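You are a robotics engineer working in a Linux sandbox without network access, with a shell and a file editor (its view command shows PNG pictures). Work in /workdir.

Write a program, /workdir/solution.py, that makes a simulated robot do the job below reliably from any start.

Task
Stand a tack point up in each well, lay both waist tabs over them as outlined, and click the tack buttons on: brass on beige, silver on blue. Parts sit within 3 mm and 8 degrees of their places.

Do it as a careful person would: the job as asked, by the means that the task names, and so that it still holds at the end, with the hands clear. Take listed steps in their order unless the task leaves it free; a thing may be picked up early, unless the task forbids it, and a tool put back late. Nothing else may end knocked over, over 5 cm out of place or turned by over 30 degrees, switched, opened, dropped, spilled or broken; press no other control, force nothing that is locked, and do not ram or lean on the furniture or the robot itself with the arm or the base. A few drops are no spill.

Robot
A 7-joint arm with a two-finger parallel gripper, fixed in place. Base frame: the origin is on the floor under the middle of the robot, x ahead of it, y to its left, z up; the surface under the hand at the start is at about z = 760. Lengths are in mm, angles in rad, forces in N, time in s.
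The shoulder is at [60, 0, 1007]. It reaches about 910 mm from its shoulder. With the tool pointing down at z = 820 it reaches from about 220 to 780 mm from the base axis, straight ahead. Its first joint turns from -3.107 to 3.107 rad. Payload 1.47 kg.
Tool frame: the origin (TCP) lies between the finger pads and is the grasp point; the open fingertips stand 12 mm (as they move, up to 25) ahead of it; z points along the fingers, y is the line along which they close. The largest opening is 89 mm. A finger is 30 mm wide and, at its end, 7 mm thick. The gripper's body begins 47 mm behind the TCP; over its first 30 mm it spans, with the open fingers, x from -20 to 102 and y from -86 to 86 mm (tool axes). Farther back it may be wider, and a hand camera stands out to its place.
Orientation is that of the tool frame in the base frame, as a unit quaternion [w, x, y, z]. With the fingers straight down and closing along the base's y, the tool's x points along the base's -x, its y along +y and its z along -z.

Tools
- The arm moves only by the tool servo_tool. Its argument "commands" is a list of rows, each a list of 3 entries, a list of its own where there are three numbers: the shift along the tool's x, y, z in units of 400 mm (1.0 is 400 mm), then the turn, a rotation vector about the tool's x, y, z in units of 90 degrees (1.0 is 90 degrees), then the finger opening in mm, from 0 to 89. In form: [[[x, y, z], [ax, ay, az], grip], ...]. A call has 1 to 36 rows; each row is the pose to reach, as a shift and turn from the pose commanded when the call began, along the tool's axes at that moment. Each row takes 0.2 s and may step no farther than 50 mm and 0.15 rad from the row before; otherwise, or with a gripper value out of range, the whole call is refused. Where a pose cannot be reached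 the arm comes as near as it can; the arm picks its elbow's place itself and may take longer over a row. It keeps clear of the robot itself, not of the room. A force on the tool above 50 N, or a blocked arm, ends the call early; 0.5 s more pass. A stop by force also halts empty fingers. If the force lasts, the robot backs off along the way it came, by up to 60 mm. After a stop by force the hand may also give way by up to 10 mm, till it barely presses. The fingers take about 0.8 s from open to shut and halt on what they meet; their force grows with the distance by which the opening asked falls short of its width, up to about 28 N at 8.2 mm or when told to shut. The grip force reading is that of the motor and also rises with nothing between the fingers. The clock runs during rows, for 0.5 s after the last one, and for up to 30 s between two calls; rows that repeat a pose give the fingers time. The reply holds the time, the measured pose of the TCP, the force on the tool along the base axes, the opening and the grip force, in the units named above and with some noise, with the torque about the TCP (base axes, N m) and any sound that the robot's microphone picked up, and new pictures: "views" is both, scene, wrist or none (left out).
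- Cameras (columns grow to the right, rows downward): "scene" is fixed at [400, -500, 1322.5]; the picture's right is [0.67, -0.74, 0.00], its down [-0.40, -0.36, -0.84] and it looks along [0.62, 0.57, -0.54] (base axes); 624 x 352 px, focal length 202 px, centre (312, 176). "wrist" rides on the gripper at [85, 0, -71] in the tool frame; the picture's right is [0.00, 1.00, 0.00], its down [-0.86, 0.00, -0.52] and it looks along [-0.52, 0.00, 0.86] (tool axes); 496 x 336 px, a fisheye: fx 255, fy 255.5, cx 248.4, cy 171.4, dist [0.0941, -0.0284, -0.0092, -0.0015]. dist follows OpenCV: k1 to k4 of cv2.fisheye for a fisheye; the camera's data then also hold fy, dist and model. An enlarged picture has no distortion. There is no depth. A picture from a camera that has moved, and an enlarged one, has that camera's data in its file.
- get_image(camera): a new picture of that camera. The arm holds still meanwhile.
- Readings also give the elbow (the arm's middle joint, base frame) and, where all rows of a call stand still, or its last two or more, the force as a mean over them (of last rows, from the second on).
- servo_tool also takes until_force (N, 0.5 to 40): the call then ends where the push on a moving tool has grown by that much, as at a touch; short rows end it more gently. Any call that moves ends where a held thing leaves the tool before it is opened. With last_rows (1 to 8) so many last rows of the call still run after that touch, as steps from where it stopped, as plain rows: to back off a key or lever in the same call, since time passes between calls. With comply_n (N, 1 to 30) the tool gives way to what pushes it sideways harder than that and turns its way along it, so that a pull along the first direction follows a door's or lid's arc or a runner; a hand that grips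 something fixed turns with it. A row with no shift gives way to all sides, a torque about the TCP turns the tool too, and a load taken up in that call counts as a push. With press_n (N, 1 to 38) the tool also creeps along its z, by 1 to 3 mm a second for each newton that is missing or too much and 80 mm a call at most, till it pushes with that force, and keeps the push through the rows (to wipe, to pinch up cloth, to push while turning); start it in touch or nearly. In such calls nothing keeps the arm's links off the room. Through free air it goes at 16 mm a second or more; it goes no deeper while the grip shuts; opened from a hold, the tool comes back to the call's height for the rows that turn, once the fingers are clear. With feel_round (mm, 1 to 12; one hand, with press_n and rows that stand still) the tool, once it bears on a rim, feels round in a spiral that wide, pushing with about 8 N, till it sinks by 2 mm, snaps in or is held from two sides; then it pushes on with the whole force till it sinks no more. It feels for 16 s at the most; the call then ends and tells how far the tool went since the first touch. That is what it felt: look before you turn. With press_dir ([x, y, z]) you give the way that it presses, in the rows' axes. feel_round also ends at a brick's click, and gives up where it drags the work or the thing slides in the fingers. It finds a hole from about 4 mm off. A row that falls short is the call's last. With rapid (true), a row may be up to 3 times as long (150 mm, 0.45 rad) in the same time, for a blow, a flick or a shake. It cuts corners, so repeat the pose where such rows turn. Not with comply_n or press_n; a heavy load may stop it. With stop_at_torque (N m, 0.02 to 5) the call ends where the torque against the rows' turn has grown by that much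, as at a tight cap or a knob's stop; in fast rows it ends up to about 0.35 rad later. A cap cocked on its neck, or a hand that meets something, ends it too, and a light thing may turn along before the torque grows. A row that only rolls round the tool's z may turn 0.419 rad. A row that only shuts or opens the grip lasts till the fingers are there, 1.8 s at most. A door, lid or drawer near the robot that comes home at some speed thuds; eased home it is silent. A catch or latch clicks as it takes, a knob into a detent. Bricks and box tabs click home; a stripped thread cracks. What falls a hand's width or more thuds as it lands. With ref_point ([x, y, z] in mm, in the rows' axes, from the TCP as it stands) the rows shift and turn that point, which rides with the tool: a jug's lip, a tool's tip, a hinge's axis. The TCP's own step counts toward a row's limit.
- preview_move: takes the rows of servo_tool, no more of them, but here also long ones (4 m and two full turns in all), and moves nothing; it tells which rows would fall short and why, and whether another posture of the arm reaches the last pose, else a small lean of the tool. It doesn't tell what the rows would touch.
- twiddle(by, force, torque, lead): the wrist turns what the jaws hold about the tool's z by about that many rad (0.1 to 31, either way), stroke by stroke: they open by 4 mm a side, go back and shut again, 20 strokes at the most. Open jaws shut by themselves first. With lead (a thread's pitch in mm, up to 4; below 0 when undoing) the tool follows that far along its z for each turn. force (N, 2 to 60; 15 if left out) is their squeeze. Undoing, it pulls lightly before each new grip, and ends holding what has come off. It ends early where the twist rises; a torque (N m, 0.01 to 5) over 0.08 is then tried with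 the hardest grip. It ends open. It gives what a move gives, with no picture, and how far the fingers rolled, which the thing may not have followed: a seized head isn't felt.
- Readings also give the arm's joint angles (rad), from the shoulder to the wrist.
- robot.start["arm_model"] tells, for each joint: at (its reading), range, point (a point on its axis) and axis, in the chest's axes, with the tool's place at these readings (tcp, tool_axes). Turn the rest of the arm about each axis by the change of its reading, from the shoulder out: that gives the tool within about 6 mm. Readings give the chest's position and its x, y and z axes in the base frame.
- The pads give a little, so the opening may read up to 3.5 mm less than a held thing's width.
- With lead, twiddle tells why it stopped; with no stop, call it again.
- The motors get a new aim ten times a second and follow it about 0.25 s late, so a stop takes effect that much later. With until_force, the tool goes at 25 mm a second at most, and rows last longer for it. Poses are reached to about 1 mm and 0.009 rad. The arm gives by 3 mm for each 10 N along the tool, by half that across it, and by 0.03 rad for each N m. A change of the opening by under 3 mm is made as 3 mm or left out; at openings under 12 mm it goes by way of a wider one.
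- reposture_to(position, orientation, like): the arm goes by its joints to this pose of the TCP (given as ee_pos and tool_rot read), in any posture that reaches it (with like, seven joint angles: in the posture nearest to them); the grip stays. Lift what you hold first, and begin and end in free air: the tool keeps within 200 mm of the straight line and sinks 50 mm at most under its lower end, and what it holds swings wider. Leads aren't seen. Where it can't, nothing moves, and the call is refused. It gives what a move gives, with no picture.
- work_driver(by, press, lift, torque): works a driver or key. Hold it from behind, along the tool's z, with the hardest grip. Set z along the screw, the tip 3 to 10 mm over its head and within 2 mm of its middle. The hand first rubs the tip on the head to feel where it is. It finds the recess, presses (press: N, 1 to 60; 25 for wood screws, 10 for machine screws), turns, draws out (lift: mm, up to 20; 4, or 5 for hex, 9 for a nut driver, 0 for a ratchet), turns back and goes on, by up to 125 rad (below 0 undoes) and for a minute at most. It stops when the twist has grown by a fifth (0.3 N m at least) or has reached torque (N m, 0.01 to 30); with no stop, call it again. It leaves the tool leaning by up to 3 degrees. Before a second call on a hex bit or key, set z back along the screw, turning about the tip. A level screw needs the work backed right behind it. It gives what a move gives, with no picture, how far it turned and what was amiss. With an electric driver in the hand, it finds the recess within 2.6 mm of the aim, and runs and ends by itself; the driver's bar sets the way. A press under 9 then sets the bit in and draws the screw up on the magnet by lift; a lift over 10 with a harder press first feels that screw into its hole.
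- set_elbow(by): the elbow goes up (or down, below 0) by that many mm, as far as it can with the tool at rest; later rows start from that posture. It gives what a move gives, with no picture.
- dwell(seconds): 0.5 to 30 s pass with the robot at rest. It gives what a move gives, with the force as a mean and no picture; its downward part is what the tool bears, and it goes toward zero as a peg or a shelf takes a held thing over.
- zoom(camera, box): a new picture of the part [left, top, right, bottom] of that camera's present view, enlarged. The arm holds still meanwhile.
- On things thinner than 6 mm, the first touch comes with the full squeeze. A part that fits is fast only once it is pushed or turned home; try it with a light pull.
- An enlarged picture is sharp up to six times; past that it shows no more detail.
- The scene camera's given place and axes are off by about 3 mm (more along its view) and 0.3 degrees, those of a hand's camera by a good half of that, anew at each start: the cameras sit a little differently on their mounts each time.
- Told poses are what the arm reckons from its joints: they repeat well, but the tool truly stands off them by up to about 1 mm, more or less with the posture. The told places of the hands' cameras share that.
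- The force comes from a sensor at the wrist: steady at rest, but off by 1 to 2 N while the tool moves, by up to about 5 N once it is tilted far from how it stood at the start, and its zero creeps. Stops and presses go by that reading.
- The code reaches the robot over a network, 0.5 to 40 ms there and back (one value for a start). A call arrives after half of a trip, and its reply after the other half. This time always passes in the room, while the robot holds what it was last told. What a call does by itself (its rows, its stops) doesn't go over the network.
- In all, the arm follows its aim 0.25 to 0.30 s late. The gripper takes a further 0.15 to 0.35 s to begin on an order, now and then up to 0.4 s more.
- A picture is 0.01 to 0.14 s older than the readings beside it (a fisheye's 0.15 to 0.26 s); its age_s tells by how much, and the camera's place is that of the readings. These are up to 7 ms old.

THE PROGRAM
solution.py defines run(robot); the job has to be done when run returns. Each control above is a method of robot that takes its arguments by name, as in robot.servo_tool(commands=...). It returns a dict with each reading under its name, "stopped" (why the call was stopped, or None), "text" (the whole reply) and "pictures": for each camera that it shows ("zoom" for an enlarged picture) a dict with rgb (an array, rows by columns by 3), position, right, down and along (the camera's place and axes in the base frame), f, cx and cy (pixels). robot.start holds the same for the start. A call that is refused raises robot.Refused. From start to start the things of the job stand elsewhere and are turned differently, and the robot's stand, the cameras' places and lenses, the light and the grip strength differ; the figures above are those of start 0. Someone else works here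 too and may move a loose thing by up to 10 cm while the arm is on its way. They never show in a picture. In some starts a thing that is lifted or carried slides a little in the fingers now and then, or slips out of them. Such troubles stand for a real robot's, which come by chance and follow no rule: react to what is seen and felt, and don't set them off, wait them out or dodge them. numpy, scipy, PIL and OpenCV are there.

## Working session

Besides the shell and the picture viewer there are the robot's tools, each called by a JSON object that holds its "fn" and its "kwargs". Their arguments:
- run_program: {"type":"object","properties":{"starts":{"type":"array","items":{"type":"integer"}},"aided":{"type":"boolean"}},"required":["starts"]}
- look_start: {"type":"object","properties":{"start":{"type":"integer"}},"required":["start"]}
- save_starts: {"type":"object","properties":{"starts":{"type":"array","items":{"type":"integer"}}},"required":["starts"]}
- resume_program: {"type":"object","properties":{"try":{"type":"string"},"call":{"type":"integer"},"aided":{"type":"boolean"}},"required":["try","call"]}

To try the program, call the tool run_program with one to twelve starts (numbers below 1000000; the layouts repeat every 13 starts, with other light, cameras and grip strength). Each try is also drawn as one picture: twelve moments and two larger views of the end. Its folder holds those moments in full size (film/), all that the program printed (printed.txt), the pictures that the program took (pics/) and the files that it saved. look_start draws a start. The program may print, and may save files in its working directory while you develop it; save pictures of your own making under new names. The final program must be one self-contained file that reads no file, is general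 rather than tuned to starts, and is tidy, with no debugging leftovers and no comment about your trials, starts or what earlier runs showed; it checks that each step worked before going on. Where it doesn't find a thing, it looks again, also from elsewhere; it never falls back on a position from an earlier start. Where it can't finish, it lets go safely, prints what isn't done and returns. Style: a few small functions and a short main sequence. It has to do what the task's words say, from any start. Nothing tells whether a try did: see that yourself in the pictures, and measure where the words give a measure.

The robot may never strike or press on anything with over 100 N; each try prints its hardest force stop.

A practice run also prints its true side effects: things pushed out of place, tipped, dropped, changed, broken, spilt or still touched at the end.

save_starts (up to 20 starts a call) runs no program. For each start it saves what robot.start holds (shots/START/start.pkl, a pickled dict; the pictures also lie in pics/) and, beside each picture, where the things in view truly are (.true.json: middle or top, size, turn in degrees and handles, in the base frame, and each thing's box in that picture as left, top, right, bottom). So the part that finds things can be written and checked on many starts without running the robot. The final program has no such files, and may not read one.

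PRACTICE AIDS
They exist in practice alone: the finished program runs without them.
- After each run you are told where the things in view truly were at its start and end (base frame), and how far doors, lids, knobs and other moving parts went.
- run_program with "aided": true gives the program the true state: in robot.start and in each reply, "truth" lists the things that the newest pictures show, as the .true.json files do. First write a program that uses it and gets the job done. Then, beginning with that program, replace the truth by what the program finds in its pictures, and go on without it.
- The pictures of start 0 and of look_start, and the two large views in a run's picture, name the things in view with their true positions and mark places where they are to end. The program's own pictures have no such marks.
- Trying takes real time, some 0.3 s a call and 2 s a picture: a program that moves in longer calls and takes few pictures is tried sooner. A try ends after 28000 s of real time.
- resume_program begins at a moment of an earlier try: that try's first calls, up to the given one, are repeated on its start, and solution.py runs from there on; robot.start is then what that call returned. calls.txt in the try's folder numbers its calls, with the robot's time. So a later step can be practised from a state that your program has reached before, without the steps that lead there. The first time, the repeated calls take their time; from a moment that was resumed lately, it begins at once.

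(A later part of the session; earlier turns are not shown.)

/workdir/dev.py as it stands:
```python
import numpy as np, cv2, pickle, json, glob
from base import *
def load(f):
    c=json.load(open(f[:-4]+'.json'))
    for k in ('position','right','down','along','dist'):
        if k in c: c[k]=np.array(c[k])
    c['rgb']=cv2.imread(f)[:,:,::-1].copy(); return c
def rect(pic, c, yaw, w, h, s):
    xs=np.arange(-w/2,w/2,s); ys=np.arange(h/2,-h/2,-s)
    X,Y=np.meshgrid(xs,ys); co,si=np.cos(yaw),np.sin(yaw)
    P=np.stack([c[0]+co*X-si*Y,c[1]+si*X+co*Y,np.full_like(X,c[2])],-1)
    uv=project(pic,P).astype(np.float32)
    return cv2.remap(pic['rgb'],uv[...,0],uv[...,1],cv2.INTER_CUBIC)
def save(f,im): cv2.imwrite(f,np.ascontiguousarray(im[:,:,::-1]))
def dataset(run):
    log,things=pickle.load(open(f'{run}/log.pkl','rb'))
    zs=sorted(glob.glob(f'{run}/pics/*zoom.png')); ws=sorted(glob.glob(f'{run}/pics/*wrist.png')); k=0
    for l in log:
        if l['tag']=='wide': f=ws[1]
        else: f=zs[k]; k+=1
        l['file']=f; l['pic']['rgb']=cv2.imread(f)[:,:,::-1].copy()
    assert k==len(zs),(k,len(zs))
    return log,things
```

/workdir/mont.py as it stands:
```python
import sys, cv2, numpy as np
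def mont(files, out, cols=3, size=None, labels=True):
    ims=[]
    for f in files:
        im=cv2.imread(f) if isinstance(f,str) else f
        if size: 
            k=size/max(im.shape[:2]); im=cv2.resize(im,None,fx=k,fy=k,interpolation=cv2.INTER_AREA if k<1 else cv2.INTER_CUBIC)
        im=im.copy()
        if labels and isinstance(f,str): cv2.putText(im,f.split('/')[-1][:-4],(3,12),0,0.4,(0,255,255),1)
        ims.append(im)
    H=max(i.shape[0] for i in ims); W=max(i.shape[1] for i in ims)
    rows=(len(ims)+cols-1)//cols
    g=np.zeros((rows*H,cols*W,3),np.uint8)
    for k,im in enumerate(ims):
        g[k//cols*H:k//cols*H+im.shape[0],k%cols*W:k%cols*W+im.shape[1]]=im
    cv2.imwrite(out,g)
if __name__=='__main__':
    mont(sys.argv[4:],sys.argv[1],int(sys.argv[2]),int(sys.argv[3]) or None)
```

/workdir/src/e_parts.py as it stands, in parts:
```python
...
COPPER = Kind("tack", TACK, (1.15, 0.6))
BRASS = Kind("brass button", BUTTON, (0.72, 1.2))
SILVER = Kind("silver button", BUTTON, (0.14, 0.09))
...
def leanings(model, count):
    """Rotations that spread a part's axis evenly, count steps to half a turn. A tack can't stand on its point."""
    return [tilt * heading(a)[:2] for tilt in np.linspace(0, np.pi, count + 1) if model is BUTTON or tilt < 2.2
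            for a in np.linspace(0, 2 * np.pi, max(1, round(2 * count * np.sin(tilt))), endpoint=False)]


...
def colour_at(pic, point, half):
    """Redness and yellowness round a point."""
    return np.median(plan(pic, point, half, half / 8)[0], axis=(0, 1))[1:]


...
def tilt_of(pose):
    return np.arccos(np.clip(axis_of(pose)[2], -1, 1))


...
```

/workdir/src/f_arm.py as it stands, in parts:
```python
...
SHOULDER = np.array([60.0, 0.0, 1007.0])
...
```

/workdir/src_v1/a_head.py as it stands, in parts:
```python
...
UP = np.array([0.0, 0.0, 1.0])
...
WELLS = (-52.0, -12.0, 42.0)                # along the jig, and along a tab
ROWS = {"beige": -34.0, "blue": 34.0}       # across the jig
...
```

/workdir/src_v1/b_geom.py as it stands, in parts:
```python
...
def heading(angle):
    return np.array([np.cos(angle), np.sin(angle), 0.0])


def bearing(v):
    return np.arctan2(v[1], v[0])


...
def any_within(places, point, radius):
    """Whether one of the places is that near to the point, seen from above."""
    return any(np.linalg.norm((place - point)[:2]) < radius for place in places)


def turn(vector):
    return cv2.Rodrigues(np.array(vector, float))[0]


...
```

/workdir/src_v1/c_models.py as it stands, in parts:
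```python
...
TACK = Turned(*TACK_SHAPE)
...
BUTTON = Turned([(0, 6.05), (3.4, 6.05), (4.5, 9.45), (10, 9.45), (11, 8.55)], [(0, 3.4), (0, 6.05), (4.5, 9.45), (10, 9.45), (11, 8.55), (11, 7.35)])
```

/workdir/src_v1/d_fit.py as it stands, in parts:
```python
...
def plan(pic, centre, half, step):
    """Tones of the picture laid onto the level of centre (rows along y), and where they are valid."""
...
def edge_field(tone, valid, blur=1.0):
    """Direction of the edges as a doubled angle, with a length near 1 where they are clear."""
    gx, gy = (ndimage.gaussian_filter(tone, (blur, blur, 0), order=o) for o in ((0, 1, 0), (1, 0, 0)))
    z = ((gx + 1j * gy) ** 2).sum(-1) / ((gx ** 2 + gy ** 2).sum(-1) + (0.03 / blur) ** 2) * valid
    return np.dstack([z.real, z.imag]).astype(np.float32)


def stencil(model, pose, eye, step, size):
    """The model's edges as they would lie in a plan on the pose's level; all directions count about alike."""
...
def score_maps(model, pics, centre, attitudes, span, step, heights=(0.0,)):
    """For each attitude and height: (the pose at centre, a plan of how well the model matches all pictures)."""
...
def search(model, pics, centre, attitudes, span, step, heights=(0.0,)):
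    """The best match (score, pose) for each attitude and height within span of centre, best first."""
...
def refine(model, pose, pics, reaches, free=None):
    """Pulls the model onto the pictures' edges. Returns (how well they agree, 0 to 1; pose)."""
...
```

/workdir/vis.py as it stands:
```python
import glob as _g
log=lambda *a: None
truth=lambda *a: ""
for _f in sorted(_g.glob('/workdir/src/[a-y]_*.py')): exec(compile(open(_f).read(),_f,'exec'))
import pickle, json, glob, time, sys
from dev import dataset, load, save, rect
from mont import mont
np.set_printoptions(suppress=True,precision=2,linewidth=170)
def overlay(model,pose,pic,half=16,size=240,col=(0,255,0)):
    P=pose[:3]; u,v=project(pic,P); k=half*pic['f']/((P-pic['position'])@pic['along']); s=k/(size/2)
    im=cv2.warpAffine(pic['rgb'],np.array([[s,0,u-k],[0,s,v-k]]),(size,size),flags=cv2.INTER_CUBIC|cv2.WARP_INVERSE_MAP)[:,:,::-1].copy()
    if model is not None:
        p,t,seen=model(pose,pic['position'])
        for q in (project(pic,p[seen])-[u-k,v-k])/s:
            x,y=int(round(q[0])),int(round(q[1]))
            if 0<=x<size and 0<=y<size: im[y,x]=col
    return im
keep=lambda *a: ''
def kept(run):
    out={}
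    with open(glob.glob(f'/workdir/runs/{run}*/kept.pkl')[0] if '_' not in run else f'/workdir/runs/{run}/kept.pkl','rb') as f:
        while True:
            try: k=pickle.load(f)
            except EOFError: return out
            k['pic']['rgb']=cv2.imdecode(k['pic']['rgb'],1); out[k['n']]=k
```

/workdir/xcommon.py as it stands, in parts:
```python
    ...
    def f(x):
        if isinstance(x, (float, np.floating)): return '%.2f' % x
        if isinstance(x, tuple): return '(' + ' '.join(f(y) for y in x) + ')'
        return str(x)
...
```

{"fn": "run_program", "kwargs": {"starts": [27,28,29,31,32,33,35,37,38], "aided": true}}

```text
start 27: the program ran to its end; ended at 90 s after 141 calls; force stops 0; side effects: none; picture: runs/019_start27/film.png
truly, at the start (base frame, mm): button jig middle [345.0, 491.0, 766.0], turned -47.0 degrees; beige waist tab middle [243.0, 584.0, 774.0], turned 49.0 degrees; blue waist tab middle [188.0, 631.0, 774.0], turned 49.0 degrees; copper tack middle [160.0, 435.0, 767.0], turned -172.0 degrees; brass tack button middle [515.0, 376.0, 771.0], turned 106.0 degrees; brass tack button middle [481.0, 238.0, 765.0], turned -163.0 degrees; brass tack button middle [591.0, 383.0, 768.0], turned 11.0 degrees; silver tack button middle [272.0, 383.0, 765.0], turned -147.0 degrees; silver tack button middle [513.0, 275.0, 765.0], turned -128.0 degrees; silver tack button middle [329.0, 277.0, 765.0], turned -112.0 degrees
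truly, at the end (base frame, mm): button jig middle [345.0, 491.0, 766.0], turned -47.0 degrees; beige waist tab middle [243.0, 584.0, 774.0], turned 49.0 degrees; copper tack middle [480.0, 536.0, 767.0], turned 52.0 degrees; copper tack middle [247.0, 420.0, 767.0], turned 34.0 degrees; blue waist tab middle [188.0, 631.0, 774.0], turned 49.0 degrees; copper tack middle [219.0, 442.0, 767.0], turned 69.0 degrees; copper tack middle [160.0, 435.0, 767.0], turned -172.0 degrees; brass tack button middle [515.0, 376.0, 771.0], turned 106.0 degrees; brass tack button middle [591.0, 383.0, 768.0], turned 11.0 degrees; silver tack button middle [272.0, 383.0, 765.0], turned -147.0 degrees; tab rest middle [213.0, 604.0, 766.0], turned -41.0 degrees; denim patch middle [386.0, 623.0, 763.0], its own corners [[333.0, 608.0, 761.0], [396.0, 579.0, 761.0], [436.0, 637.0, 761.0], [374.0, 665.0, 761.0]], 100% lying open; twill pocket piece middle [318.0, 737.0, 761.0], its own corners [[220.0, 732.0, 761.0], [312.0, 646.0, 761.0], [411.0, 740.0, 761.0], [318.0, 826.0, 761.0]], 100% lying open; empty bobbin middle [443.0, 705.0, 770.0], turned -45.0 degrees; bobbin dish middle [459.0, 700.0, 769.0], turned -45.0 degrees; twill facing strip middle [492.0, 600.0, 763.0], its own corners [[393.0, 559.0, 761.0], [431.0, 517.0, 761.0], [585.0, 645.0, 766.0], [548.0, 687.0, 761.0]], 100% lying open

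start 28: the program ran to its end; ended at 86 s after 122 calls; force stops 0; side effects: none; picture: runs/019_start28/film.png
truly, at the start (base frame, mm): button jig middle [337.0, 563.0, 766.0], turned -40.0 degrees; beige waist tab middle [196.0, 620.0, 774.0], turned 47.0 degrees; blue waist tab middle [143.0, 669.0, 774.0], turned 47.0 degrees; brass tack button middle [250.0, 445.0, 765.0], turned -69.0 degrees; brass tack button middle [313.0, 441.0, 765.0], turned 140.0 degrees; silver tack button middle [384.0, 291.0, 765.0], turned -55.0 degrees; tab rest middle [167.0, 641.0, 766.0], turned -43.0 degrees
truly, at the end (base frame, mm): button jig middle [337.0, 563.0, 766.0], turned -40.0 degrees; beige waist tab middle [196.0, 620.0, 774.0], turned 47.0 degrees; copper tack middle [300.0, 385.0, 767.0], turned 21.0 degrees; blue waist tab middle [143.0, 669.0, 774.0], turned 47.0 degrees; copper tack middle [192.0, 493.0, 767.0], turned -104.0 degrees; copper tack middle [560.0, 363.0, 767.0], turned -31.0 degrees; brass tack button middle [250.0, 445.0, 765.0], turned -69.0 degrees; brass tack button middle [539.0, 484.0, 765.0], turned 169.0 degrees; silver tack button middle [458.0, 584.0, 765.0], turned -75.0 degrees; silver tack button middle [636.0, 487.0, 765.0], turned 125.0 degrees; tab rest middle [167.0, 641.0, 766.0], turned -43.0 degrees; denim patch middle [385.0, 693.0, 763.0], its own corners [[333.0, 678.0, 761.0], [396.0, 650.0, 761.0], [436.0, 708.0, 761.0], [374.0, 736.0, 761.0]], 100% lying open; twill pocket piece middle [318.0, 808.0, 761.0], its own corners [[220.0, 803.0, 761.0], [312.0, 717.0, 761.0], [411.0, 810.0, 761.0], [318.0, 897.0, 761.0]], 100% lying open; empty bobbin middle [443.0, 776.0, 770.0], turned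 -45.0 degrees; bobbin dish middle [459.0, 771.0, 769.0], turned -45.0 degrees; twill facing strip middle [491.0, 671.0, 763.0], its own corners [[393.0, 630.0, 761.0], [431.0, 587.0, 761.0], [585.0, 716.0, 766.0], [548.0, 758.0, 761.0]], 100% lying open

start 29: the program ran to its end; ended at 78 s after 117 calls; force stops 0; side effects: none; picture: runs/019_start29/film.png
truly, at the start (base frame, mm): button jig middle [407.0, 403.0, 766.0], turned -50.0 degrees; beige waist tab middle [292.0, 479.0, 774.0], turned 46.0 degrees; copper tack middle [571.0, 164.0, 767.0], turned -116.0 degrees; copper tack middle [529.0, 341.0, 773.0], turned -11.0 degrees; blue waist tab middle [239.0, 528.0, 774.0], turned 46.0 degrees; copper tack middle [670.0, 286.0, 767.0], turned -35.0 degrees; copper tack middle [329.0, 287.0, 767.0], turned -29.0 degrees; copper tack middle [657.0, 342.0, 770.0], turned -170.0 degrees; brass tack button middle [572.0, 381.0, 765.0], turned -117.0 degrees; brass tack button middle [619.0, 329.0, 765.0], turned -166.0 degrees; brass tack button middle [380.0, 242.0, 765.0], turned -111.0 degrees; silver tack button middle [620.0, 221.0, 765.0], turned 126.0 degrees; silver tack button middle [412.0, 172.0, 765.0], turned -134.0 degrees; silver tack button middle [533.0, 419.0, 765.0], turned 124.0 degrees; green button board middle [520.0, 259.0, 763.0], turned -45.0 degrees; pencil middle [649.0, 366.0, 764.0], turned -51.0 degrees
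truly, at the end (base frame, mm): button jig middle [407.0, 403.0, 766.0], turned -50.0 degrees; beige waist tab middle [292.0, 479.0, 774.0], turned 46.0 degrees; copper tack middle [683.0, 299.0, 764.0], turned -15.0 degrees; copper tack middle [529.0, 341.0, 773.0], turned -11.0 degrees; blue waist tab middle [239.0, 528.0, 774.0], turned 46.0 degrees; copper tack middle [670.0, 286.0, 767.0], turned -35.0 degrees; copper tack middle [329.0, 287.0, 767.0], turned -29.0 degrees; copper tack middle [657.0, 342.0, 770.0], turned -170.0 degrees; brass tack button middle [572.0, 381.0, 765.0], turned -117.0 degrees; brass tack button middle [619.0, 329.0, 765.0], turned -166.0 degrees; brass tack button middle [380.0, 242.0, 765.0], turned -111.0 degrees; silver tack button middle [620.0, 221.0, 765.0], turned 126.0 degrees; silver tack button middle [412.0, 172.0, 765.0], turned -134.0 degrees; silver tack button middle [533.0, 419.0, 765.0], turned 124.0 degrees; tab rest middle [263.0, 501.0, 766.0], turned -44.0 degrees; denim patch middle [456.0, 552.0, 763.0], its own corners [[404.0, 537.0, 761.0], [467.0, 508.0, 761.0], [507.0, 566.0, 761.0], [445.0, 594.0, 761.0]], 100% lying open

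start 31: the program ran to its end; ended at 79 s after 117 calls; force stops 0; side effects: none; picture: runs/019_start31/film.png
truly, at the start (base frame, mm): button jig middle [439.0, 439.0, 766.0], turned -45.0 degrees; beige waist tab middle [303.0, 519.0, 774.0], turned 45.0 degrees; blue waist tab middle [252.0, 570.0, 774.0], turned 45.0 degrees; copper tack middle [379.0, 367.0, 767.0], turned -102.0 degrees; brass tack button middle [316.0, 402.0, 765.0], turned 104.0 degrees; brass tack button middle [395.0, 277.0, 765.0], turned 16.0 degrees; brass tack button middle [465.0, 191.0, 765.0], turned 103.0 degrees; silver tack button middle [632.0, 223.0, 765.0], turned -164.0 degrees; silver tack button middle [654.0, 424.0, 769.0], turned -51.0 degrees; silver tack button middle [579.0, 445.0, 765.0], turned -58.0 degrees; green button board middle [556.0, 294.0, 763.0], turned -45.0 degrees; tab rest middle [274.0, 542.0, 766.0], turned -45.0 degrees; denim patch middle [492.0, 587.0, 763.0], its own corners [[439.0, 572.0, 761.0], [502.0, 544.0, 761.0], [542.0, 602.0, 761.0], [480.0, 630.0, 761.0]], 100% lying open; twill facing strip middle [598.0, 565.0, 763.0], its own corners [[499.0, 524.0, 761.0], [537.0, 481.0, 761.0], [692.0, 610.0, 766.0], [654.0, 652.0, 761.0]], 100% lying open; pencil middle [686.0, 403.0, 764.0], turned -51.0 degrees
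truly, at the end (base frame, mm): button jig middle [439.0, 439.0, 766.0], turned -45.0 degrees; beige waist tab middle [303.0, 519.0, 774.0], turned 45.0 degrees; copper tack middle [635.0, 397.0, 767.0], turned 122.0 degrees; copper tack middle [660.0, 258.0, 767.0], turned -65.0 degrees; blue waist tab middle [252.0, 570.0, 774.0], turned 45.0 degrees; copper tack middle [703.0, 342.0, 767.0], turned -146.0 degrees; copper tack middle [547.0, 469.0, 767.0], turned -132.0 degrees; brass tack button middle [316.0, 402.0, 765.0], turned 104.0 degrees; silver tack button middle [632.0, 223.0, 765.0], turned -164.0 degrees; silver tack button middle [654.0, 424.0, 769.0], turned -51.0 degrees; silver tack button middle [579.0, 445.0, 765.0], turned -58.0 degrees; tab rest middle [274.0, 542.0, 766.0], turned -45.0 degrees; denim patch middle [492.0, 587.0, 763.0], its own corners [[439.0, 572.0, 761.0], [502.0, 544.0, 761.0], [542.0, 602.0, 761.0], [480.0, 630.0, 761.0]], 100% lying open; twill pocket piece middle [424.0, 702.0, 761.0], its own corners [[326.0, 697.0, 761.0], [418.0, 611.0, 761.0], [517.0, 704.0, 761.0], [424.0, 791.0, 761.0]], 100% lying open; empty bobbin middle [549.0, 670.0, 770.0], turned -45.0 degrees; bobbin dish middle [565.0, 665.0, 769.0], turned -45.0 degrees

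start 32: the program ran to its end; ended at 86 s after 120 calls; force stops 0; side effects: none; picture: runs/019_start32/film.png
truly, at the start (base frame, mm): button jig middle [441.0, 437.0, 766.0], turned -43.0 degrees; beige waist tab middle [334.0, 541.0, 774.0], turned 43.0 degrees; copper tack middle [392.0, 293.0, 767.0], turned 167.0 degrees; blue waist tab middle [285.0, 593.0, 774.0], turned 43.0 degrees; brass tack button middle [717.0, 359.0, 769.0], turned 132.0 degrees; brass tack button middle [554.0, 277.0, 771.0], turned -91.0 degrees; brass tack button middle [626.0, 466.0, 765.0], turned -133.0 degrees; silver tack button middle [347.0, 377.0, 765.0], turned -27.0 degrees; silver tack button middle [482.0, 171.0, 765.0], turned 143.0 degrees; silver tack button middle [592.0, 199.0, 765.0], turned -68.0 degrees; tab rest middle [307.0, 564.0, 766.0], turned -47.0 degrees
truly, at the end (base frame, mm): button jig middle [441.0, 437.0, 766.0], turned -43.0 degrees; beige waist tab middle [334.0, 541.0, 774.0], turned 43.0 degrees; blue waist tab middle [285.0, 593.0, 774.0], turned 43.0 degrees; copper tack middle [515.0, 299.0, 773.0], turned -46.0 degrees; brass tack button middle [717.0, 359.0, 769.0], turned 132.0 degrees; brass tack button middle [554.0, 277.0, 771.0], turned -91.0 degrees; brass tack button middle [626.0, 466.0, 765.0], turned -133.0 degrees; silver tack button middle [347.0, 377.0, 765.0], turned -27.0 degrees; silver tack button middle [592.0, 199.0, 765.0], turned -68.0 degrees; tab rest middle [307.0, 564.0, 766.0], turned -47.0 degrees; denim patch middle [492.0, 587.0, 763.0], its own corners [[439.0, 572.0, 761.0], [502.0, 544.0, 761.0], [542.0, 602.0, 761.0], [480.0, 630.0, 761.0]], 100% lying open; twill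 pocket piece middle [424.0, 702.0, 761.0], its own corners [[326.0, 697.0, 761.0], [418.0, 611.0, 761.0], [517.0, 704.0, 761.0], [424.0, 791.0, 761.0]], 100% lying open; empty bobbin middle [549.0, 670.0, 770.0], turned -45.0 degrees; twill facing strip middle [598.0, 565.0, 763.0], its own corners [[499.0, 524.0, 761.0], [537.0, 481.0, 761.0], [692.0, 610.0, 766.0], [654.0, 652.0, 761.0]], 100% lying open; bobbin dish middle [565.0, 665.0, 769.0], turned -45.0 degrees; black bobbin middle [585.0, 660.0, 770.0], turned -45.0 degrees

start 33: the program ran to its end; ended at 88 s after 120 calls; force stops 0; side effects: none; picture: runs/019_start33/film.png
truly, at the start (base frame, mm): button jig middle [346.0, 495.0, 766.0], turned -54.0 degrees; beige waist tab middle [262.0, 616.0, 774.0], turned 41.0 degrees; copper tack middle [180.0, 536.0, 767.0], turned -15.0 degrees; blue waist tab middle [214.0, 671.0, 774.0], turned 41.0 degrees; brass tack button middle [526.0, 540.0, 765.0], turned 162.0 degrees; brass tack button middle [415.0, 292.0, 768.0], turned -78.0 degrees; brass tack button middle [503.0, 447.0, 771.0], turned -165.0 degrees; silver tack button middle [240.0, 449.0, 765.0], turned -22.0 degrees; silver tack button middle [653.0, 386.0, 765.0], turned 154.0 degrees; silver tack button middle [494.0, 228.0, 765.0], turned -154.0 degrees; tab rest middle [235.0, 641.0, 766.0], turned -49.0 degrees
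truly, at the end (base frame, mm): button jig middle [346.0, 495.0, 766.0], turned -54.0 degrees; beige waist tab middle [262.0, 616.0, 774.0], turned 41.0 degrees; copper tack middle [533.0, 298.0, 768.0], turned 69.0 degrees; copper tack middle [180.0, 536.0, 767.0], turned -15.0 degrees; copper tack middle [609.0, 409.0, 767.0], turned 106.0 degrees; blue waist tab middle [214.0, 671.0, 774.0], turned 41.0 degrees; copper tack middle [634.0, 443.0, 770.0], turned 176.0 degrees; copper tack middle [533.0, 485.0, 767.0], turned 140.0 degrees; brass tack button middle [526.0, 540.0, 765.0], turned 162.0 degrees; brass tack button middle [503.0, 447.0, 771.0], turned -165.0 degrees; silver tack button middle [240.0, 449.0, 765.0], turned -22.0 degrees; silver tack button middle [653.0, 386.0, 765.0], turned 154.0 degrees; silver tack button middle [494.0, 228.0, 765.0], turned -154.0 degrees; tab rest middle [235.0, 641.0, 766.0], turned -49.0 degrees; denim patch middle [421.0, 658.0, 763.0], its own corners [[368.0, 643.0, 761.0], [432.0, 615.0, 761.0], [471.0, 672.0, 761.0], [409.0, 701.0, 761.0]], 100% lying open; twill pocket piece middle [353.0, 772.0, 761.0], its own corners [[255.0, 767.0, 761.0], [347.0, 681.0, 761.0], [446.0, 775.0, 761.0], [353.0, 862.0, 761.0]], 100% lying open

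start 35: the program ran to its end; ended at 76 s after 117 calls; force stops 0; side effects: none; picture: runs/019_start35/film.png
truly, at the start (base frame, mm): button jig middle [297.0, 510.0, 766.0], turned -45.0 degrees; beige waist tab middle [205.0, 621.0, 774.0], turned 51.0 degrees; copper tack middle [451.0, 557.0, 767.0], turned 169.0 degrees; copper tack middle [338.0, 343.0, 773.0], turned 53.0 degrees; copper tack middle [419.0, 475.0, 770.0], turned -123.0 degrees; blue waist tab middle [150.0, 667.0, 774.0], turned 51.0 degrees; copper tack middle [545.0, 443.0, 764.0], turned 147.0 degrees; copper tack middle [507.0, 327.0, 767.0], turned -44.0 degrees; copper tack middle [439.0, 256.0, 767.0], turned 21.0 degrees; brass tack button middle [192.0, 430.0, 765.0], turned -169.0 degrees; brass tack button middle [413.0, 541.0, 765.0], turned -168.0 degrees; brass tack button middle [470.0, 394.0, 771.0], turned -121.0 degrees; silver tack button middle [393.0, 225.0, 765.0], turned 146.0 degrees; silver tack button middle [353.0, 382.0, 771.0], turned 43.0 degrees; silver tack button middle [229.0, 398.0, 765.0], turned -8.0 degrees; green button board middle [420.0, 377.0, 763.0], turned -45.0 degrees
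truly, at the end (base frame, mm): button jig middle [297.0, 510.0, 766.0], turned -45.0 degrees; beige waist tab middle [205.0, 621.0, 774.0], turned 51.0 degrees; copper tack middle [451.0, 557.0, 767.0], turned 169.0 degrees; copper tack middle [419.0, 475.0, 770.0], turned -123.0 degrees; blue waist tab middle [150.0, 667.0, 774.0], turned 51.0 degrees; copper tack middle [545.0, 443.0, 764.0], turned 147.0 degrees; brass tack button middle [192.0, 430.0, 765.0], turned -169.0 degrees; brass tack button middle [413.0, 541.0, 765.0], turned -168.0 degrees; brass tack button middle [470.0, 394.0, 771.0], turned -121.0 degrees; silver tack button middle [393.0, 225.0, 765.0], turned 146.0 degrees; silver tack button middle [229.0, 398.0, 765.0], turned -8.0 degrees; tab rest middle [175.0, 641.0, 766.0], turned -39.0 degrees; denim patch middle [350.0, 658.0, 763.0], its own corners [[297.0, 643.0, 761.0], [361.0, 614.0, 761.0], [401.0, 672.0, 761.0], [339.0, 701.0, 761.0]], 100% lying open; twill pocket piece middle [282.0, 772.0, 761.0], its own corners [[184.0, 767.0, 761.0], [277.0, 681.0, 761.0], [375.0, 775.0, 761.0], [283.0, 862.0, 761.0]], 100% lying open; empty bobbin middle [408.0, 741.0, 770.0], turned -45.0 degrees; twill facing strip middle [456.0, 636.0, 763.0], its own corners [[357.0, 594.0, 761.0], [396.0, 552.0, 761.0], [550.0, 681.0, 766.0], [513.0, 723.0, 761.0]], 100% lying open

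start 37: the program ran to its end; ended at 82 s after 120 calls; force stops 0; side effects: none; picture: runs/019_start37/film.png
truly, at the start (base frame, mm): button jig middle [198.0, 473.0, 766.0], turned -3.0 degrees; beige waist tab middle [53.0, 449.0, 774.0], turned 98.0 degrees; blue waist tab middle [-18.0, 438.0, 774.0], turned 98.0 degrees; brass tack button middle [318.0, 597.0, 765.0], turned -99.0 degrees; brass tack button middle [480.0, 519.0, 765.0], turned 146.0 degrees; brass tack button middle [345.0, 362.0, 771.0], turned 153.0 degrees; silver tack button middle [364.0, 604.0, 769.0], turned 3.0 degrees; silver tack button middle [182.0, 347.0, 765.0], turned 56.0 degrees; silver tack button middle [328.0, 556.0, 769.0], turned -3.0 degrees; tab rest middle [18.0, 440.0, 766.0], turned 8.0 degrees; denim patch middle [133.0, 613.0, 763.0], its own corners [[106.0, 565.0, 761.0], [171.0, 590.0, 761.0], [158.0, 659.0, 761.0], [94.0, 635.0, 761.0]], 100% lying open; twill pocket piece middle [4.0, 646.0, 761.0], its own corners [[-62.0, 573.0, 761.0], [64.0, 578.0, 761.0], [68.0, 714.0, 761.0], [-59.0, 709.0, 761.0]], 100% lying open; empty bobbin middle [115.0, 712.0, 770.0], turned 0.0 degrees; twill facing strip middle [223.0, 672.0, 763.0], its own corners [[183.0, 573.0, 761.0], [240.0, 570.0, 761.0], [258.0, 770.0, 766.0], [202.0, 773.0, 761.0]], 100% lying open; bobbin dish middle [130.0, 720.0, 769.0], turned 0.0 degrees; black bobbin middle [147.0, 730.0, 770.0], turned 0.0 degrees
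truly, at the end (base frame, mm): button jig middle [198.0, 473.0, 766.0], turned -3.0 degrees; beige waist tab middle [53.0, 449.0, 774.0], turned 98.0 degrees; copper tack middle [315.0, 472.0, 770.0], turned -107.0 degrees; blue waist tab middle [-18.0, 438.0, 774.0], turned 98.0 degrees; copper tack middle [474.0, 563.0, 767.0], turned 18.0 degrees; copper tack middle [486.0, 401.0, 767.0], turned 5.0 degrees; brass tack button middle [318.0, 597.0, 765.0], turned -99.0 degrees; brass tack button middle [480.0, 519.0, 765.0], turned 146.0 degrees; brass tack button middle [345.0, 362.0, 771.0], turned 153.0 degrees; silver tack button middle [364.0, 604.0, 769.0], turned 3.0 degrees; silver tack button middle [182.0, 347.0, 765.0], turned 56.0 degrees; silver tack button middle [328.0, 556.0, 769.0], turned -3.0 degrees; denim patch middle [133.0, 613.0, 763.0], its own corners [[106.0, 565.0, 761.0], [171.0, 590.0, 761.0], [158.0, 659.0, 761.0], [94.0, 635.0, 761.0]], 100% lying open; twill pocket piece middle [4.0, 646.0, 761.0], its own corners [[-62.0, 573.0, 761.0], [64.0, 578.0, 761.0], [68.0, 714.0, 761.0], [-59.0, 709.0, 761.0]], 100% lying open; tab rest middle [18.0, 440.0, 766.0], turned 8.0 degrees; empty bobbin middle [115.0, 712.0, 770.0], turned 0.0 degrees

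start 38: the program ran to its end; ended at 126 s after 140 calls; force stops 0; side effects: none; picture: runs/019_start38/film.png
truly, at the start (base frame, mm): button jig middle [259.0, 464.0, 766.0], turned 131.0 degrees; beige waist tab middle [180.0, 595.0, 774.0], turned 29.0 degrees; copper tack middle [307.0, 557.0, 767.0], turned 127.0 degrees; copper tack middle [362.0, 237.0, 767.0], turned 23.0 degrees; copper tack middle [304.0, 315.0, 767.0], turned -57.0 degrees; blue waist tab middle [145.0, 658.0, 774.0], turned 29.0 degrees; copper tack middle [458.0, 351.0, 773.0], turned 41.0 degrees; copper tack middle [425.0, 237.0, 767.0], turned 166.0 degrees; copper tack middle [323.0, 281.0, 767.0], turned -46.0 degrees; brass tack button middle [392.0, 212.0, 765.0], turned 139.0 degrees; brass tack button middle [390.0, 349.0, 771.0], turned -37.0 degrees; brass tack button middle [505.0, 467.0, 765.0], turned 114.0 degrees; silver tack button middle [413.0, 529.0, 765.0], turned 32.0 degrees; silver tack button middle [559.0, 439.0, 768.0], turned 101.0 degrees; silver tack button middle [337.0, 346.0, 771.0], turned -91.0 degrees; green button board middle [414.0, 365.0, 763.0], turned -45.0 degrees
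truly, at the end (base frame, mm): button jig middle [259.0, 464.0, 766.0], turned 131.0 degrees; beige waist tab middle [180.0, 595.0, 774.0], turned 29.0 degrees; copper tack middle [307.0, 557.0, 767.0], turned 127.0 degrees; blue waist tab middle [145.0, 658.0, 774.0], turned 29.0 degrees; copper tack middle [458.0, 351.0, 773.0], turned 41.0 degrees; brass tack button middle [505.0, 467.0, 765.0], turned 114.0 degrees; silver tack button middle [413.0, 529.0, 765.0], turned 32.0 degrees; silver tack button middle [559.0, 439.0, 768.0], turned 101.0 degrees; tab rest middle [159.0, 625.0, 766.0], turned -61.0 degrees; denim patch middle [350.0, 658.0, 763.0], its own corners [[298.0, 643.0, 761.0], [361.0, 614.0, 761.0], [401.0, 672.0, 761.0], [339.0, 700.0, 761.0]], 100% lying open; twill pocket piece middle [283.0, 772.0, 761.0], its own corners [[185.0, 767.0, 761.0], [277.0, 681.0, 761.0], [376.0, 775.0, 761.0], [283.0, 862.0, 761.0]], 100% lying open
truly, parts that move: spares drawer slides from 0 (shut) to 110 (open) mm: 0 at the start, 0 to 0 on the way, 0 at the end; sliders drawer slides from 0 (shut) to 110 (open) mm: 0 at the start, 0 to 0 on the way, 0 at the end
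```

```bash
cd /workdir
cat > t_sv2.py <<'E'
from vis import *
def ds(s):
    d=pickle.load(open(f'runs/019_start{s}/survey2.pkl','rb')); T={}
    for l in d['log']:
        l['pic']['rgb']=cv2.imdecode(l['pic']['rgb'],1); T.setdefault(l['tile'],dict(P=l['P'],pics={}))['pics'][l['view']]=l['pic']
    return d,T
if __name__=='__main__':
    ims=[]
    for s in (27,28,29,31,32,33,35,37,38):
        d,T=ds(s); out=heading(bearing(d['jig'][:3]-SHOULDER)); al=np.cross(UP,out)
        parts=[t for t in d['things'] if 'tack' in t['name']]
        rel=np.array([[(np.array(t['centre'])-d['jig'][:3])@v for v in (out,al)] for t in parts])
        print(s,len(d['log']),len(parts),rel.min(0).round(),rel.max(0).round(),[ (t['name'][:3],t['tilt']) for t in parts if t['tilt']>3], T[0,75,70]['pics'][0]['rgb'].shape)
        for t in parts:
            if t['tilt']>3:
                P=np.array(t['centre']); k=min(T,key=lambda k:np.linalg.norm(T[k]['P']-P))
                ims+= [overlay(None,np.r_[P,0,0],p,half=22,size=110) for p in list(T[k]['pics'].values())[:3]]
    while len(ims)%12: ims.append(ims[0]*0)
    cv2.imwrite('v/a.png',np.vstack([np.hstack(ims[i:i+12]) for i in range(0,len(ims),12)]))
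E
python3 t_sv2.py
```

```text
27 72 12 [-194. -266.] [107. 133.] [('bra', 47)] (496, 496, 3)
28 72 12 [-224. -303.] [72. 98.] [('sil', 180)] (496, 496, 3)
29 72 12 [-173. -280.] [116. -16.] [('cop', 45), ('cop', 115)] (496, 496, 3)
31 72 12 [-172. -287.] [128.  69.] [('sil', 90)] (496, 496, 3)
32 72 12 [-173. -272.] [144.  31.] [('bra', 90)] (496, 496, 3)
33 72 12 [-158. -320.] [128. 165.] [('cop', 46), ('bra', 50)] (496, 496, 3)
35 72 12 [-216. -267.] [109.  62.] [('cop', 38), ('cop', 115)] (496, 496, 3)
37 72 12 [-125. -319.] [173. -20.] [('sil', 60), ('sil', 90), ('cop', 35)] (496, 496, 3)
38 72 12 [-181. -286.] [119.  -8.] [('sil', 52)] (496, 496, 3)
```

View /workdir/v/a.png

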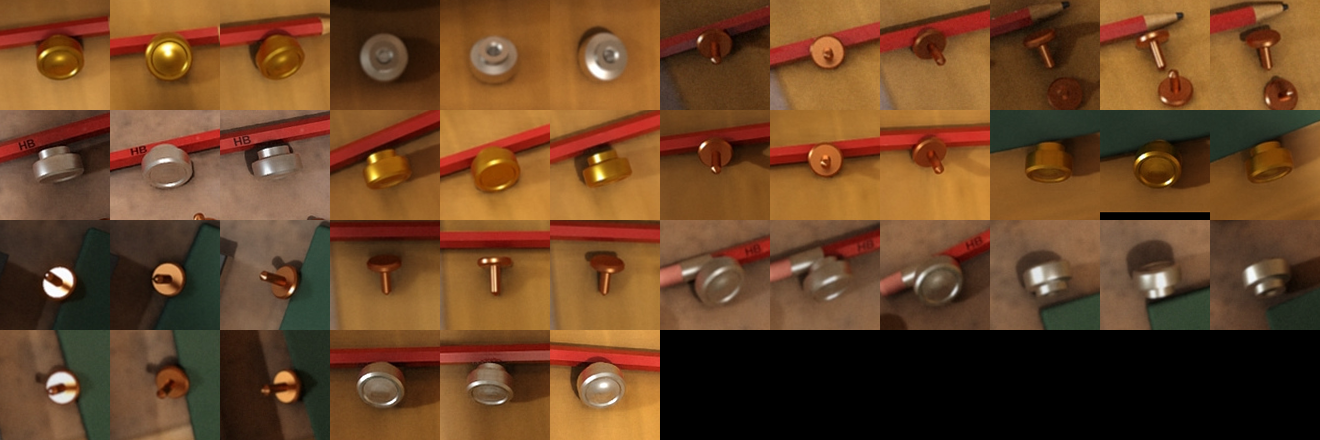

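```bash
cd /workdir && cat > t_sv3.py <<'E'
from t_sv2 import *
cv2.setNumThreads(1)
def peaks2(model, pics, centre, attitudes, span, step, heights, least):
    best = which = 0; poses=[]
    for number, (pose, scores) in enumerate(score_maps(model, pics, centre, attitudes, span, step, heights)):
        poses.append(pose)
        which, best = np.where(scores > best, number, which), np.maximum(best, scores)
    cells = np.argwhere((best == ndimage.maximum_filter(best, int(15 / step))) & (best > least))
    return [(best[row, col], poses[which[row, col]] + np.r_[(np.array([col, row]) - len(best) // 2) * step, np.zeros(len(pose) - 2)]) for row, col in cells]
if __name__=='__main__':
  views=eval(sys.argv[1]); step=float(sys.argv[2]); n=int(sys.argv[3]); res={}
  for s in eval(sys.argv[4]):
    d,T=ds(s); found=[]; t0=time.time()
    for k,tile in T.items():
        pics=[tile['pics'][v] for v in views]
        for model in (TACK,BUTTON):
            for score,pose in peaks2(model,pics,tile['P'],leanings(model,n),80,step,np.arange(-3,10,1.5) if len(views)>1 else (0,),0.28):
                cols=[colour_at(p,pose[:3],0.65*model.radius) for p in pics]
                found.append((score,model is TACK,pose,cols))
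    res[s]=(found,d['things'],d['jig'],time.time()-t0)
  pickle.dump(res,open('v/sv_%s_%s_%s.pkl'%(''.join(map(str,views)),step,n),'wb'))
E
cat > t_sv4.py <<'E'
from vis import *
res=pickle.load(open(sys.argv[1],'rb')); w=float(sys.argv[2]); cap=float(sys.argv[3])
for s,(found,things,jig,dt) in res.items():
    line=f'{s} {dt:.0f}s'
    for kind in (COPPER,BRASS,SILVER):
        parts=[t for t in things if kind.name.split()[0].replace('tack','copper') in t['name'] and 'tack' in t['name']]
        allp=[np.array(t['centre']) for t in things if 'tack' in t['name']]
        c=[(f[0]-min(w*min(np.linalg.norm(col-kind.colour) for col in f[3]),cap),f[2][:3]) for f in found if f[1]==(kind is COPPER)]
        tr=sorted(max([p for p,P in c if np.linalg.norm((P-t['centre'])[:2])<7]+[0]) for t in parts)
        wells=[jig[:3]+turn(jig[3]*UP)@[x,y,0] for x,y in product(WELLS,ROWS.values())]
        fp=sorted([p for p,P in c if not any_within(allp,P,12) and not any_within(wells,P,9)],reverse=True)
        line+=f' | {kind.name[:3]} {np.array(tr[:2])} fp {np.array(fp[:1]+fp[4:5])} rank {sum(f>tr[0] for f in fp)}'
    print(line)
E
(python3 t_sv3.py "(0,1)" 0.7 9 "(37,29,35,31,28)" &  python3 t_sv3.py "(0,)" 0.7 9 "(37,29,35,31,28)"; wait); for f in v/sv_0_0.7_9.pkl v/sv_01_0.7_9.pkl; do python3 t_sv4.py $f 0.2 0.12; done
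```

```text
37 50s | tac [0.61 0.61] fp [0.51 0.44] rank 0 | bra [0.77 0.83] fp [0.54 0.45] rank 0 | sil [0.45 0.57] fp [0.56 0.52] rank 21
29 47s | tac [0.51 0.54] fp [0.47 0.43] rank 0 | bra [0.75 0.84] fp [0.51 0.43] rank 0 | sil [0.   0.77] fp [0.58 0.48] rank 736
35 46s | tac [0.61 0.67] fp [0.56 0.48] rank 0 | bra [0.78 0.85] fp [0.54 0.46] rank 0 | sil [0.77 0.81] fp [0.6  0.53] rank 0
31 45s | tac [0.   0.72] fp [0.5  0.44] rank 965 | bra [0.76 0.78] fp [0.52 0.42] rank 0 | sil [0.47 0.77] fp [0.58 0.5 ] rank 8
28 46s | tac [0.6 0.6] fp [0.57 0.5 ] rank 0 | bra [0.72 0.79] fp [0.53 0.46] rank 0 | sil [0.73 0.76] fp [0.55 0.51] rank 0
37 114s | tac [0.53 0.56] fp [0.47 0.41] rank 0 | bra [0.85 0.87] fp [0.48 0.38] rank 0 | sil [0.32 0.47] fp [0.53 0.42] rank 44
29 109s | tac [0.44 0.47] fp [0.37 0.35] rank 0 | bra [0.76 0.78] fp [0.49 0.36] rank 0 | sil [0.   0.77] fp [0.57 0.46] rank 217
35 103s | tac [0.5  0.69] fp [0.48 0.37] rank 0 | bra [0.78 0.85] fp [0.53 0.36] rank 0 | sil [0.75 0.8 ] fp [0.59 0.42] rank 0
31 98s | tac [0.   0.64] fp [0.42 0.38] rank 351 | bra [0.79 0.84] fp [0.49 0.35] rank 0 | sil [0.49 0.69] fp [0.55 0.43] rank 1
28 106s | tac [0.59 0.6 ] fp [0.56 0.4 ] rank 0 | bra [0.74 0.77] fp [0.52 0.4 ] rank 0 | sil [0.63 0.74] fp [0.55 0.42] rank 0
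```

```bash
cd /workdir && cat > t_sv5.py <<'E'
from t_sv2 import *
res=pickle.load(open(sys.argv[1],'rb')); rows=[]
for s in (37,31,29):
    found,things,jig,dt=res[s]; d,T=ds(s); kind=SILVER
    allp=[np.array(t['centre']) for t in things if 'tack' in t['name']]
    wells=[jig[:3]+turn(jig[3]*UP)@[x,y,0] for x,y in product(WELLS,ROWS.values())]
    c=sorted([(f[0]-min(.2*min(np.linalg.norm(col-kind.colour) for col in f[3]),.12),f[2]) for f in found if not f[1] and not any_within(allp,f[2][:3],12) and not any_within(wells,f[2][:3],9)],key=lambda c:-c[0])
    ims=[]
    for sc,pose in c[:24]:
        k=min(T,key=lambda k:np.linalg.norm(T[k]['P']-pose[:3])); im=overlay(None,pose,T[k]['pics'][0],half=22,size=100); cv2.putText(im,'%.2f %d'%(sc,np.degrees(tilt_of(pose))),(2,12),0,.4,(0,255,0)); ims.append(im)
    rows+=[np.hstack(ims[:12]),np.hstack(ims[12:])]
cv2.imwrite('v/a.png',np.vstack(rows))
E
python3 t_sv5.py v/sv_0_0.7_9.pkl
```

```text
(no output)
```

View /workdir/v/a.png

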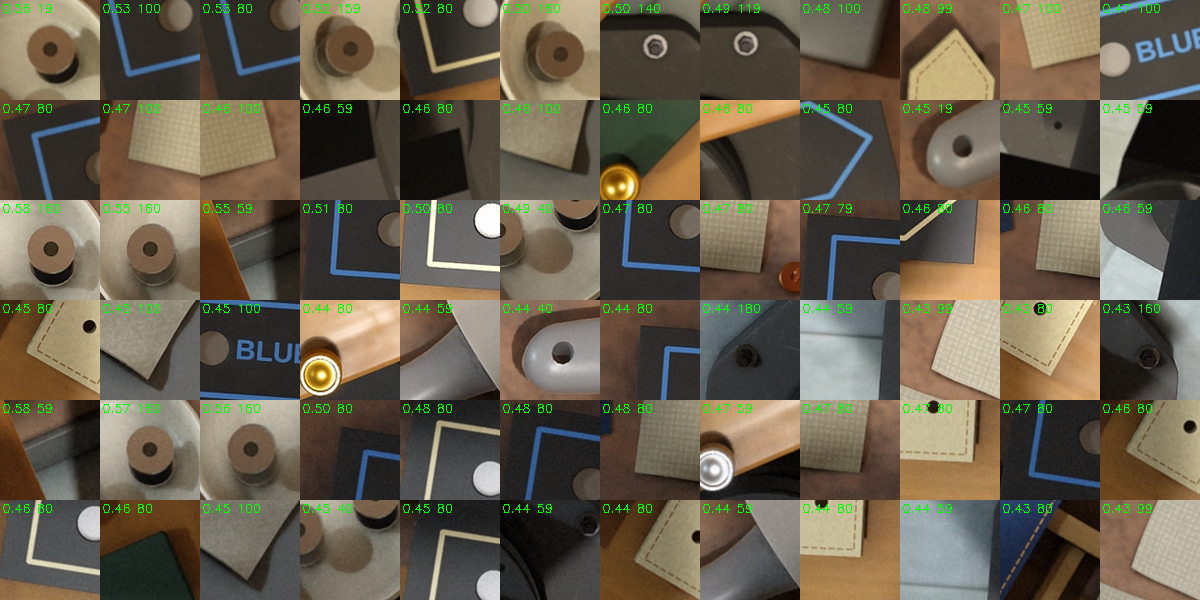

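```bash
cd /workdir && cat > t_sv6.py <<'E'
from t_sv2 import *
cv2.setNumThreads(1)
def sectors(model, pose, pic, step=0.5, n=8):
    size=int(15/step); field=edge_field(*plan(pic,pose[:3],size*step,step))
    st=stencil(model,pose,pic['position'],step,size)
    y,x=np.mgrid[-size:size+1,-size:size+1]; k=((np.arctan2(y,x)+np.pi)/(2*np.pi)*n).astype(int)%n
    out=[]
    for j in range(n):
        s=st*(k==j)[...,None]; s=s[1:-1,1:-1].astype(np.float32); w=np.linalg.norm(s,axis=2).sum()+1e-6
        m=cv2.matchTemplate(field,s,cv2.TM_CCORR)/w
        out.append((m[1,1],m.max()))
    return np.array(out)
res=pickle.load(open('v/sv_0_0.7_9.pkl','rb')); out={}
for s in eval(sys.argv[1]):
    found,things,jig,dt=res[s]; d,T=ds(s); new=[]; t0=time.time()
    for f in found:
        if f[0]<0.4: continue
        model=TACK if f[1] else BUTTON; pose=f[2]
        k=min(T,key=lambda k:np.abs(T[k]['P']-pose[:3])[:2].max()); k=min(T,key=lambda k:np.linalg.norm(T[k]['P']-pose[:3])); pic=T[k]['pics'][0]
        a=sectors(model,pose,pic); q,p2=refine(model,pose,[pic],(1,.6),free=[0,1,3,4]); b=sectors(model,p2,pic); s2=search(model,[pic],p2[:3],[p2[3:]],.25,.25)[0][0]
        new.append((*f,a,b,q,s2))
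    out[s]=(new,things,jig,time.time()-t0)
pickle.dump(out,open('v/sec%s.pkl'%sys.argv[2],'wb'))
E
(python3 t_sv6.py "(37,29,28)" a & python3 t_sv6.py "(35,31)" b; wait)
cat > t_sv7.py <<'E'
from vis import *
res={}; [res.update(pickle.load(open(f,'rb'))) for f in glob.glob('v/sec?.pkl')]
low=lambda v,n:np.sort(v)[:n].mean()
for name,fn in dict(raw=lambda f:f[0],low4=lambda f:low(f[4][:,0],4),low4max=lambda f:low(f[4][:,1],4),low3max=lambda f:low(f[4][:,1],3),mix=lambda f:(f[0]+low(f[4][:,1],3))/2,ref=lambda f:f[7],reflow=lambda f:low(f[5][:,1],4),refmix=lambda f:(f[7]+low(f[5][:,1],3))/2).items():
  line=f'{name:8s}'
  for s,(found,things,jig,dt) in res.items():
    for kind in (COPPER,SILVER):
        parts=[t for t in things if kind.name.split()[0].replace('tack','copper') in t['name'] and 'tack' in t['name'] and t['tilt']>3]
        if not parts: continue
        allp=[np.array(t['centre']) for t in things if 'tack' in t['name']]
        c=[(fn(f)-min(.2*np.linalg.norm(f[3][0]-kind.colour),.12),f[2][:3]) for f in found if f[1]==(kind is COPPER)]
        tr=sorted(max([p for p,P in c if np.linalg.norm((P-t['centre'])[:2])<7]+[0]) for t in parts)
        wells=[jig[:3]+turn(jig[3]*UP)@[x,y,0] for x,y in product(WELLS,ROWS.values())]
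        fp=sorted([p for p,P in c if not any_within(allp,P,12) and not any_within(wells,P,9)],reverse=True)
        line+=f'|{s}{kind.name[0]} {tr[0]:.2f} {fp[5]:.2f} r{sum(f>tr[0] for f in fp):<3d}'
  print(line)
print([(len(r[0]),round(r[3])) for r in res.values()])
E
python3 t_sv7.py
```

```text
raw     |35t 0.61 0.46 r0  |31s 0.47 0.49 r8  |37t 0.61 0.44 r0  |37s 0.45 0.50 r21 |29t 0.51 0.43 r0  |28s 0.76 0.51 r0  
low4    |35t 0.41 0.25 r0  |31s 0.18 0.21 r9  |37t 0.20 0.19 r5  |37s 0.29 0.21 r2  |29t 0.10 0.17 r24 |28s 0.57 0.21 r0  
low4max |35t 0.57 0.34 r0  |31s 0.29 0.31 r6  |37t 0.31 0.32 r7  |37s 0.40 0.28 r2  |29t 0.28 0.28 r5  |28s 0.64 0.33 r0  
low3max |35t 0.52 0.31 r0  |31s 0.26 0.23 r4  |37t 0.23 0.27 r10 |37s 0.36 0.24 r2  |29t 0.18 0.25 r21 |28s 0.62 0.30 r0  
mix     |35t 0.59 0.37 r0  |31s 0.36 0.33 r3  |37t 0.42 0.34 r1  |37s 0.40 0.34 r2  |29t 0.35 0.31 r1  |28s 0.69 0.37 r0  
ref     |35t 0.57 0.33 r0  |31s 0.21 0.44 r72 |37t 0.62 0.32 r0  |37s 0.29 0.45 r39 |29t 0.37 0.30 r1  |28s 0.56 0.45 r0  
reflow  |35t 0.58 0.33 r0  |31s 0.33 0.30 r5  |37t 0.51 0.32 r0  |37s 0.38 0.31 r2  |29t 0.38 0.30 r0  |28s 0.69 0.31 r0  
refmix  |35t 0.56 0.30 r0  |31s 0.25 0.28 r16 |37t 0.53 0.27 r0  |37s 0.35 0.27 r2  |29t 0.33 0.26 r1  |28s 0.62 0.29 r0  
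[(357, 14), (288, 10), (313, 13), (310, 11), (350, 13)]
```

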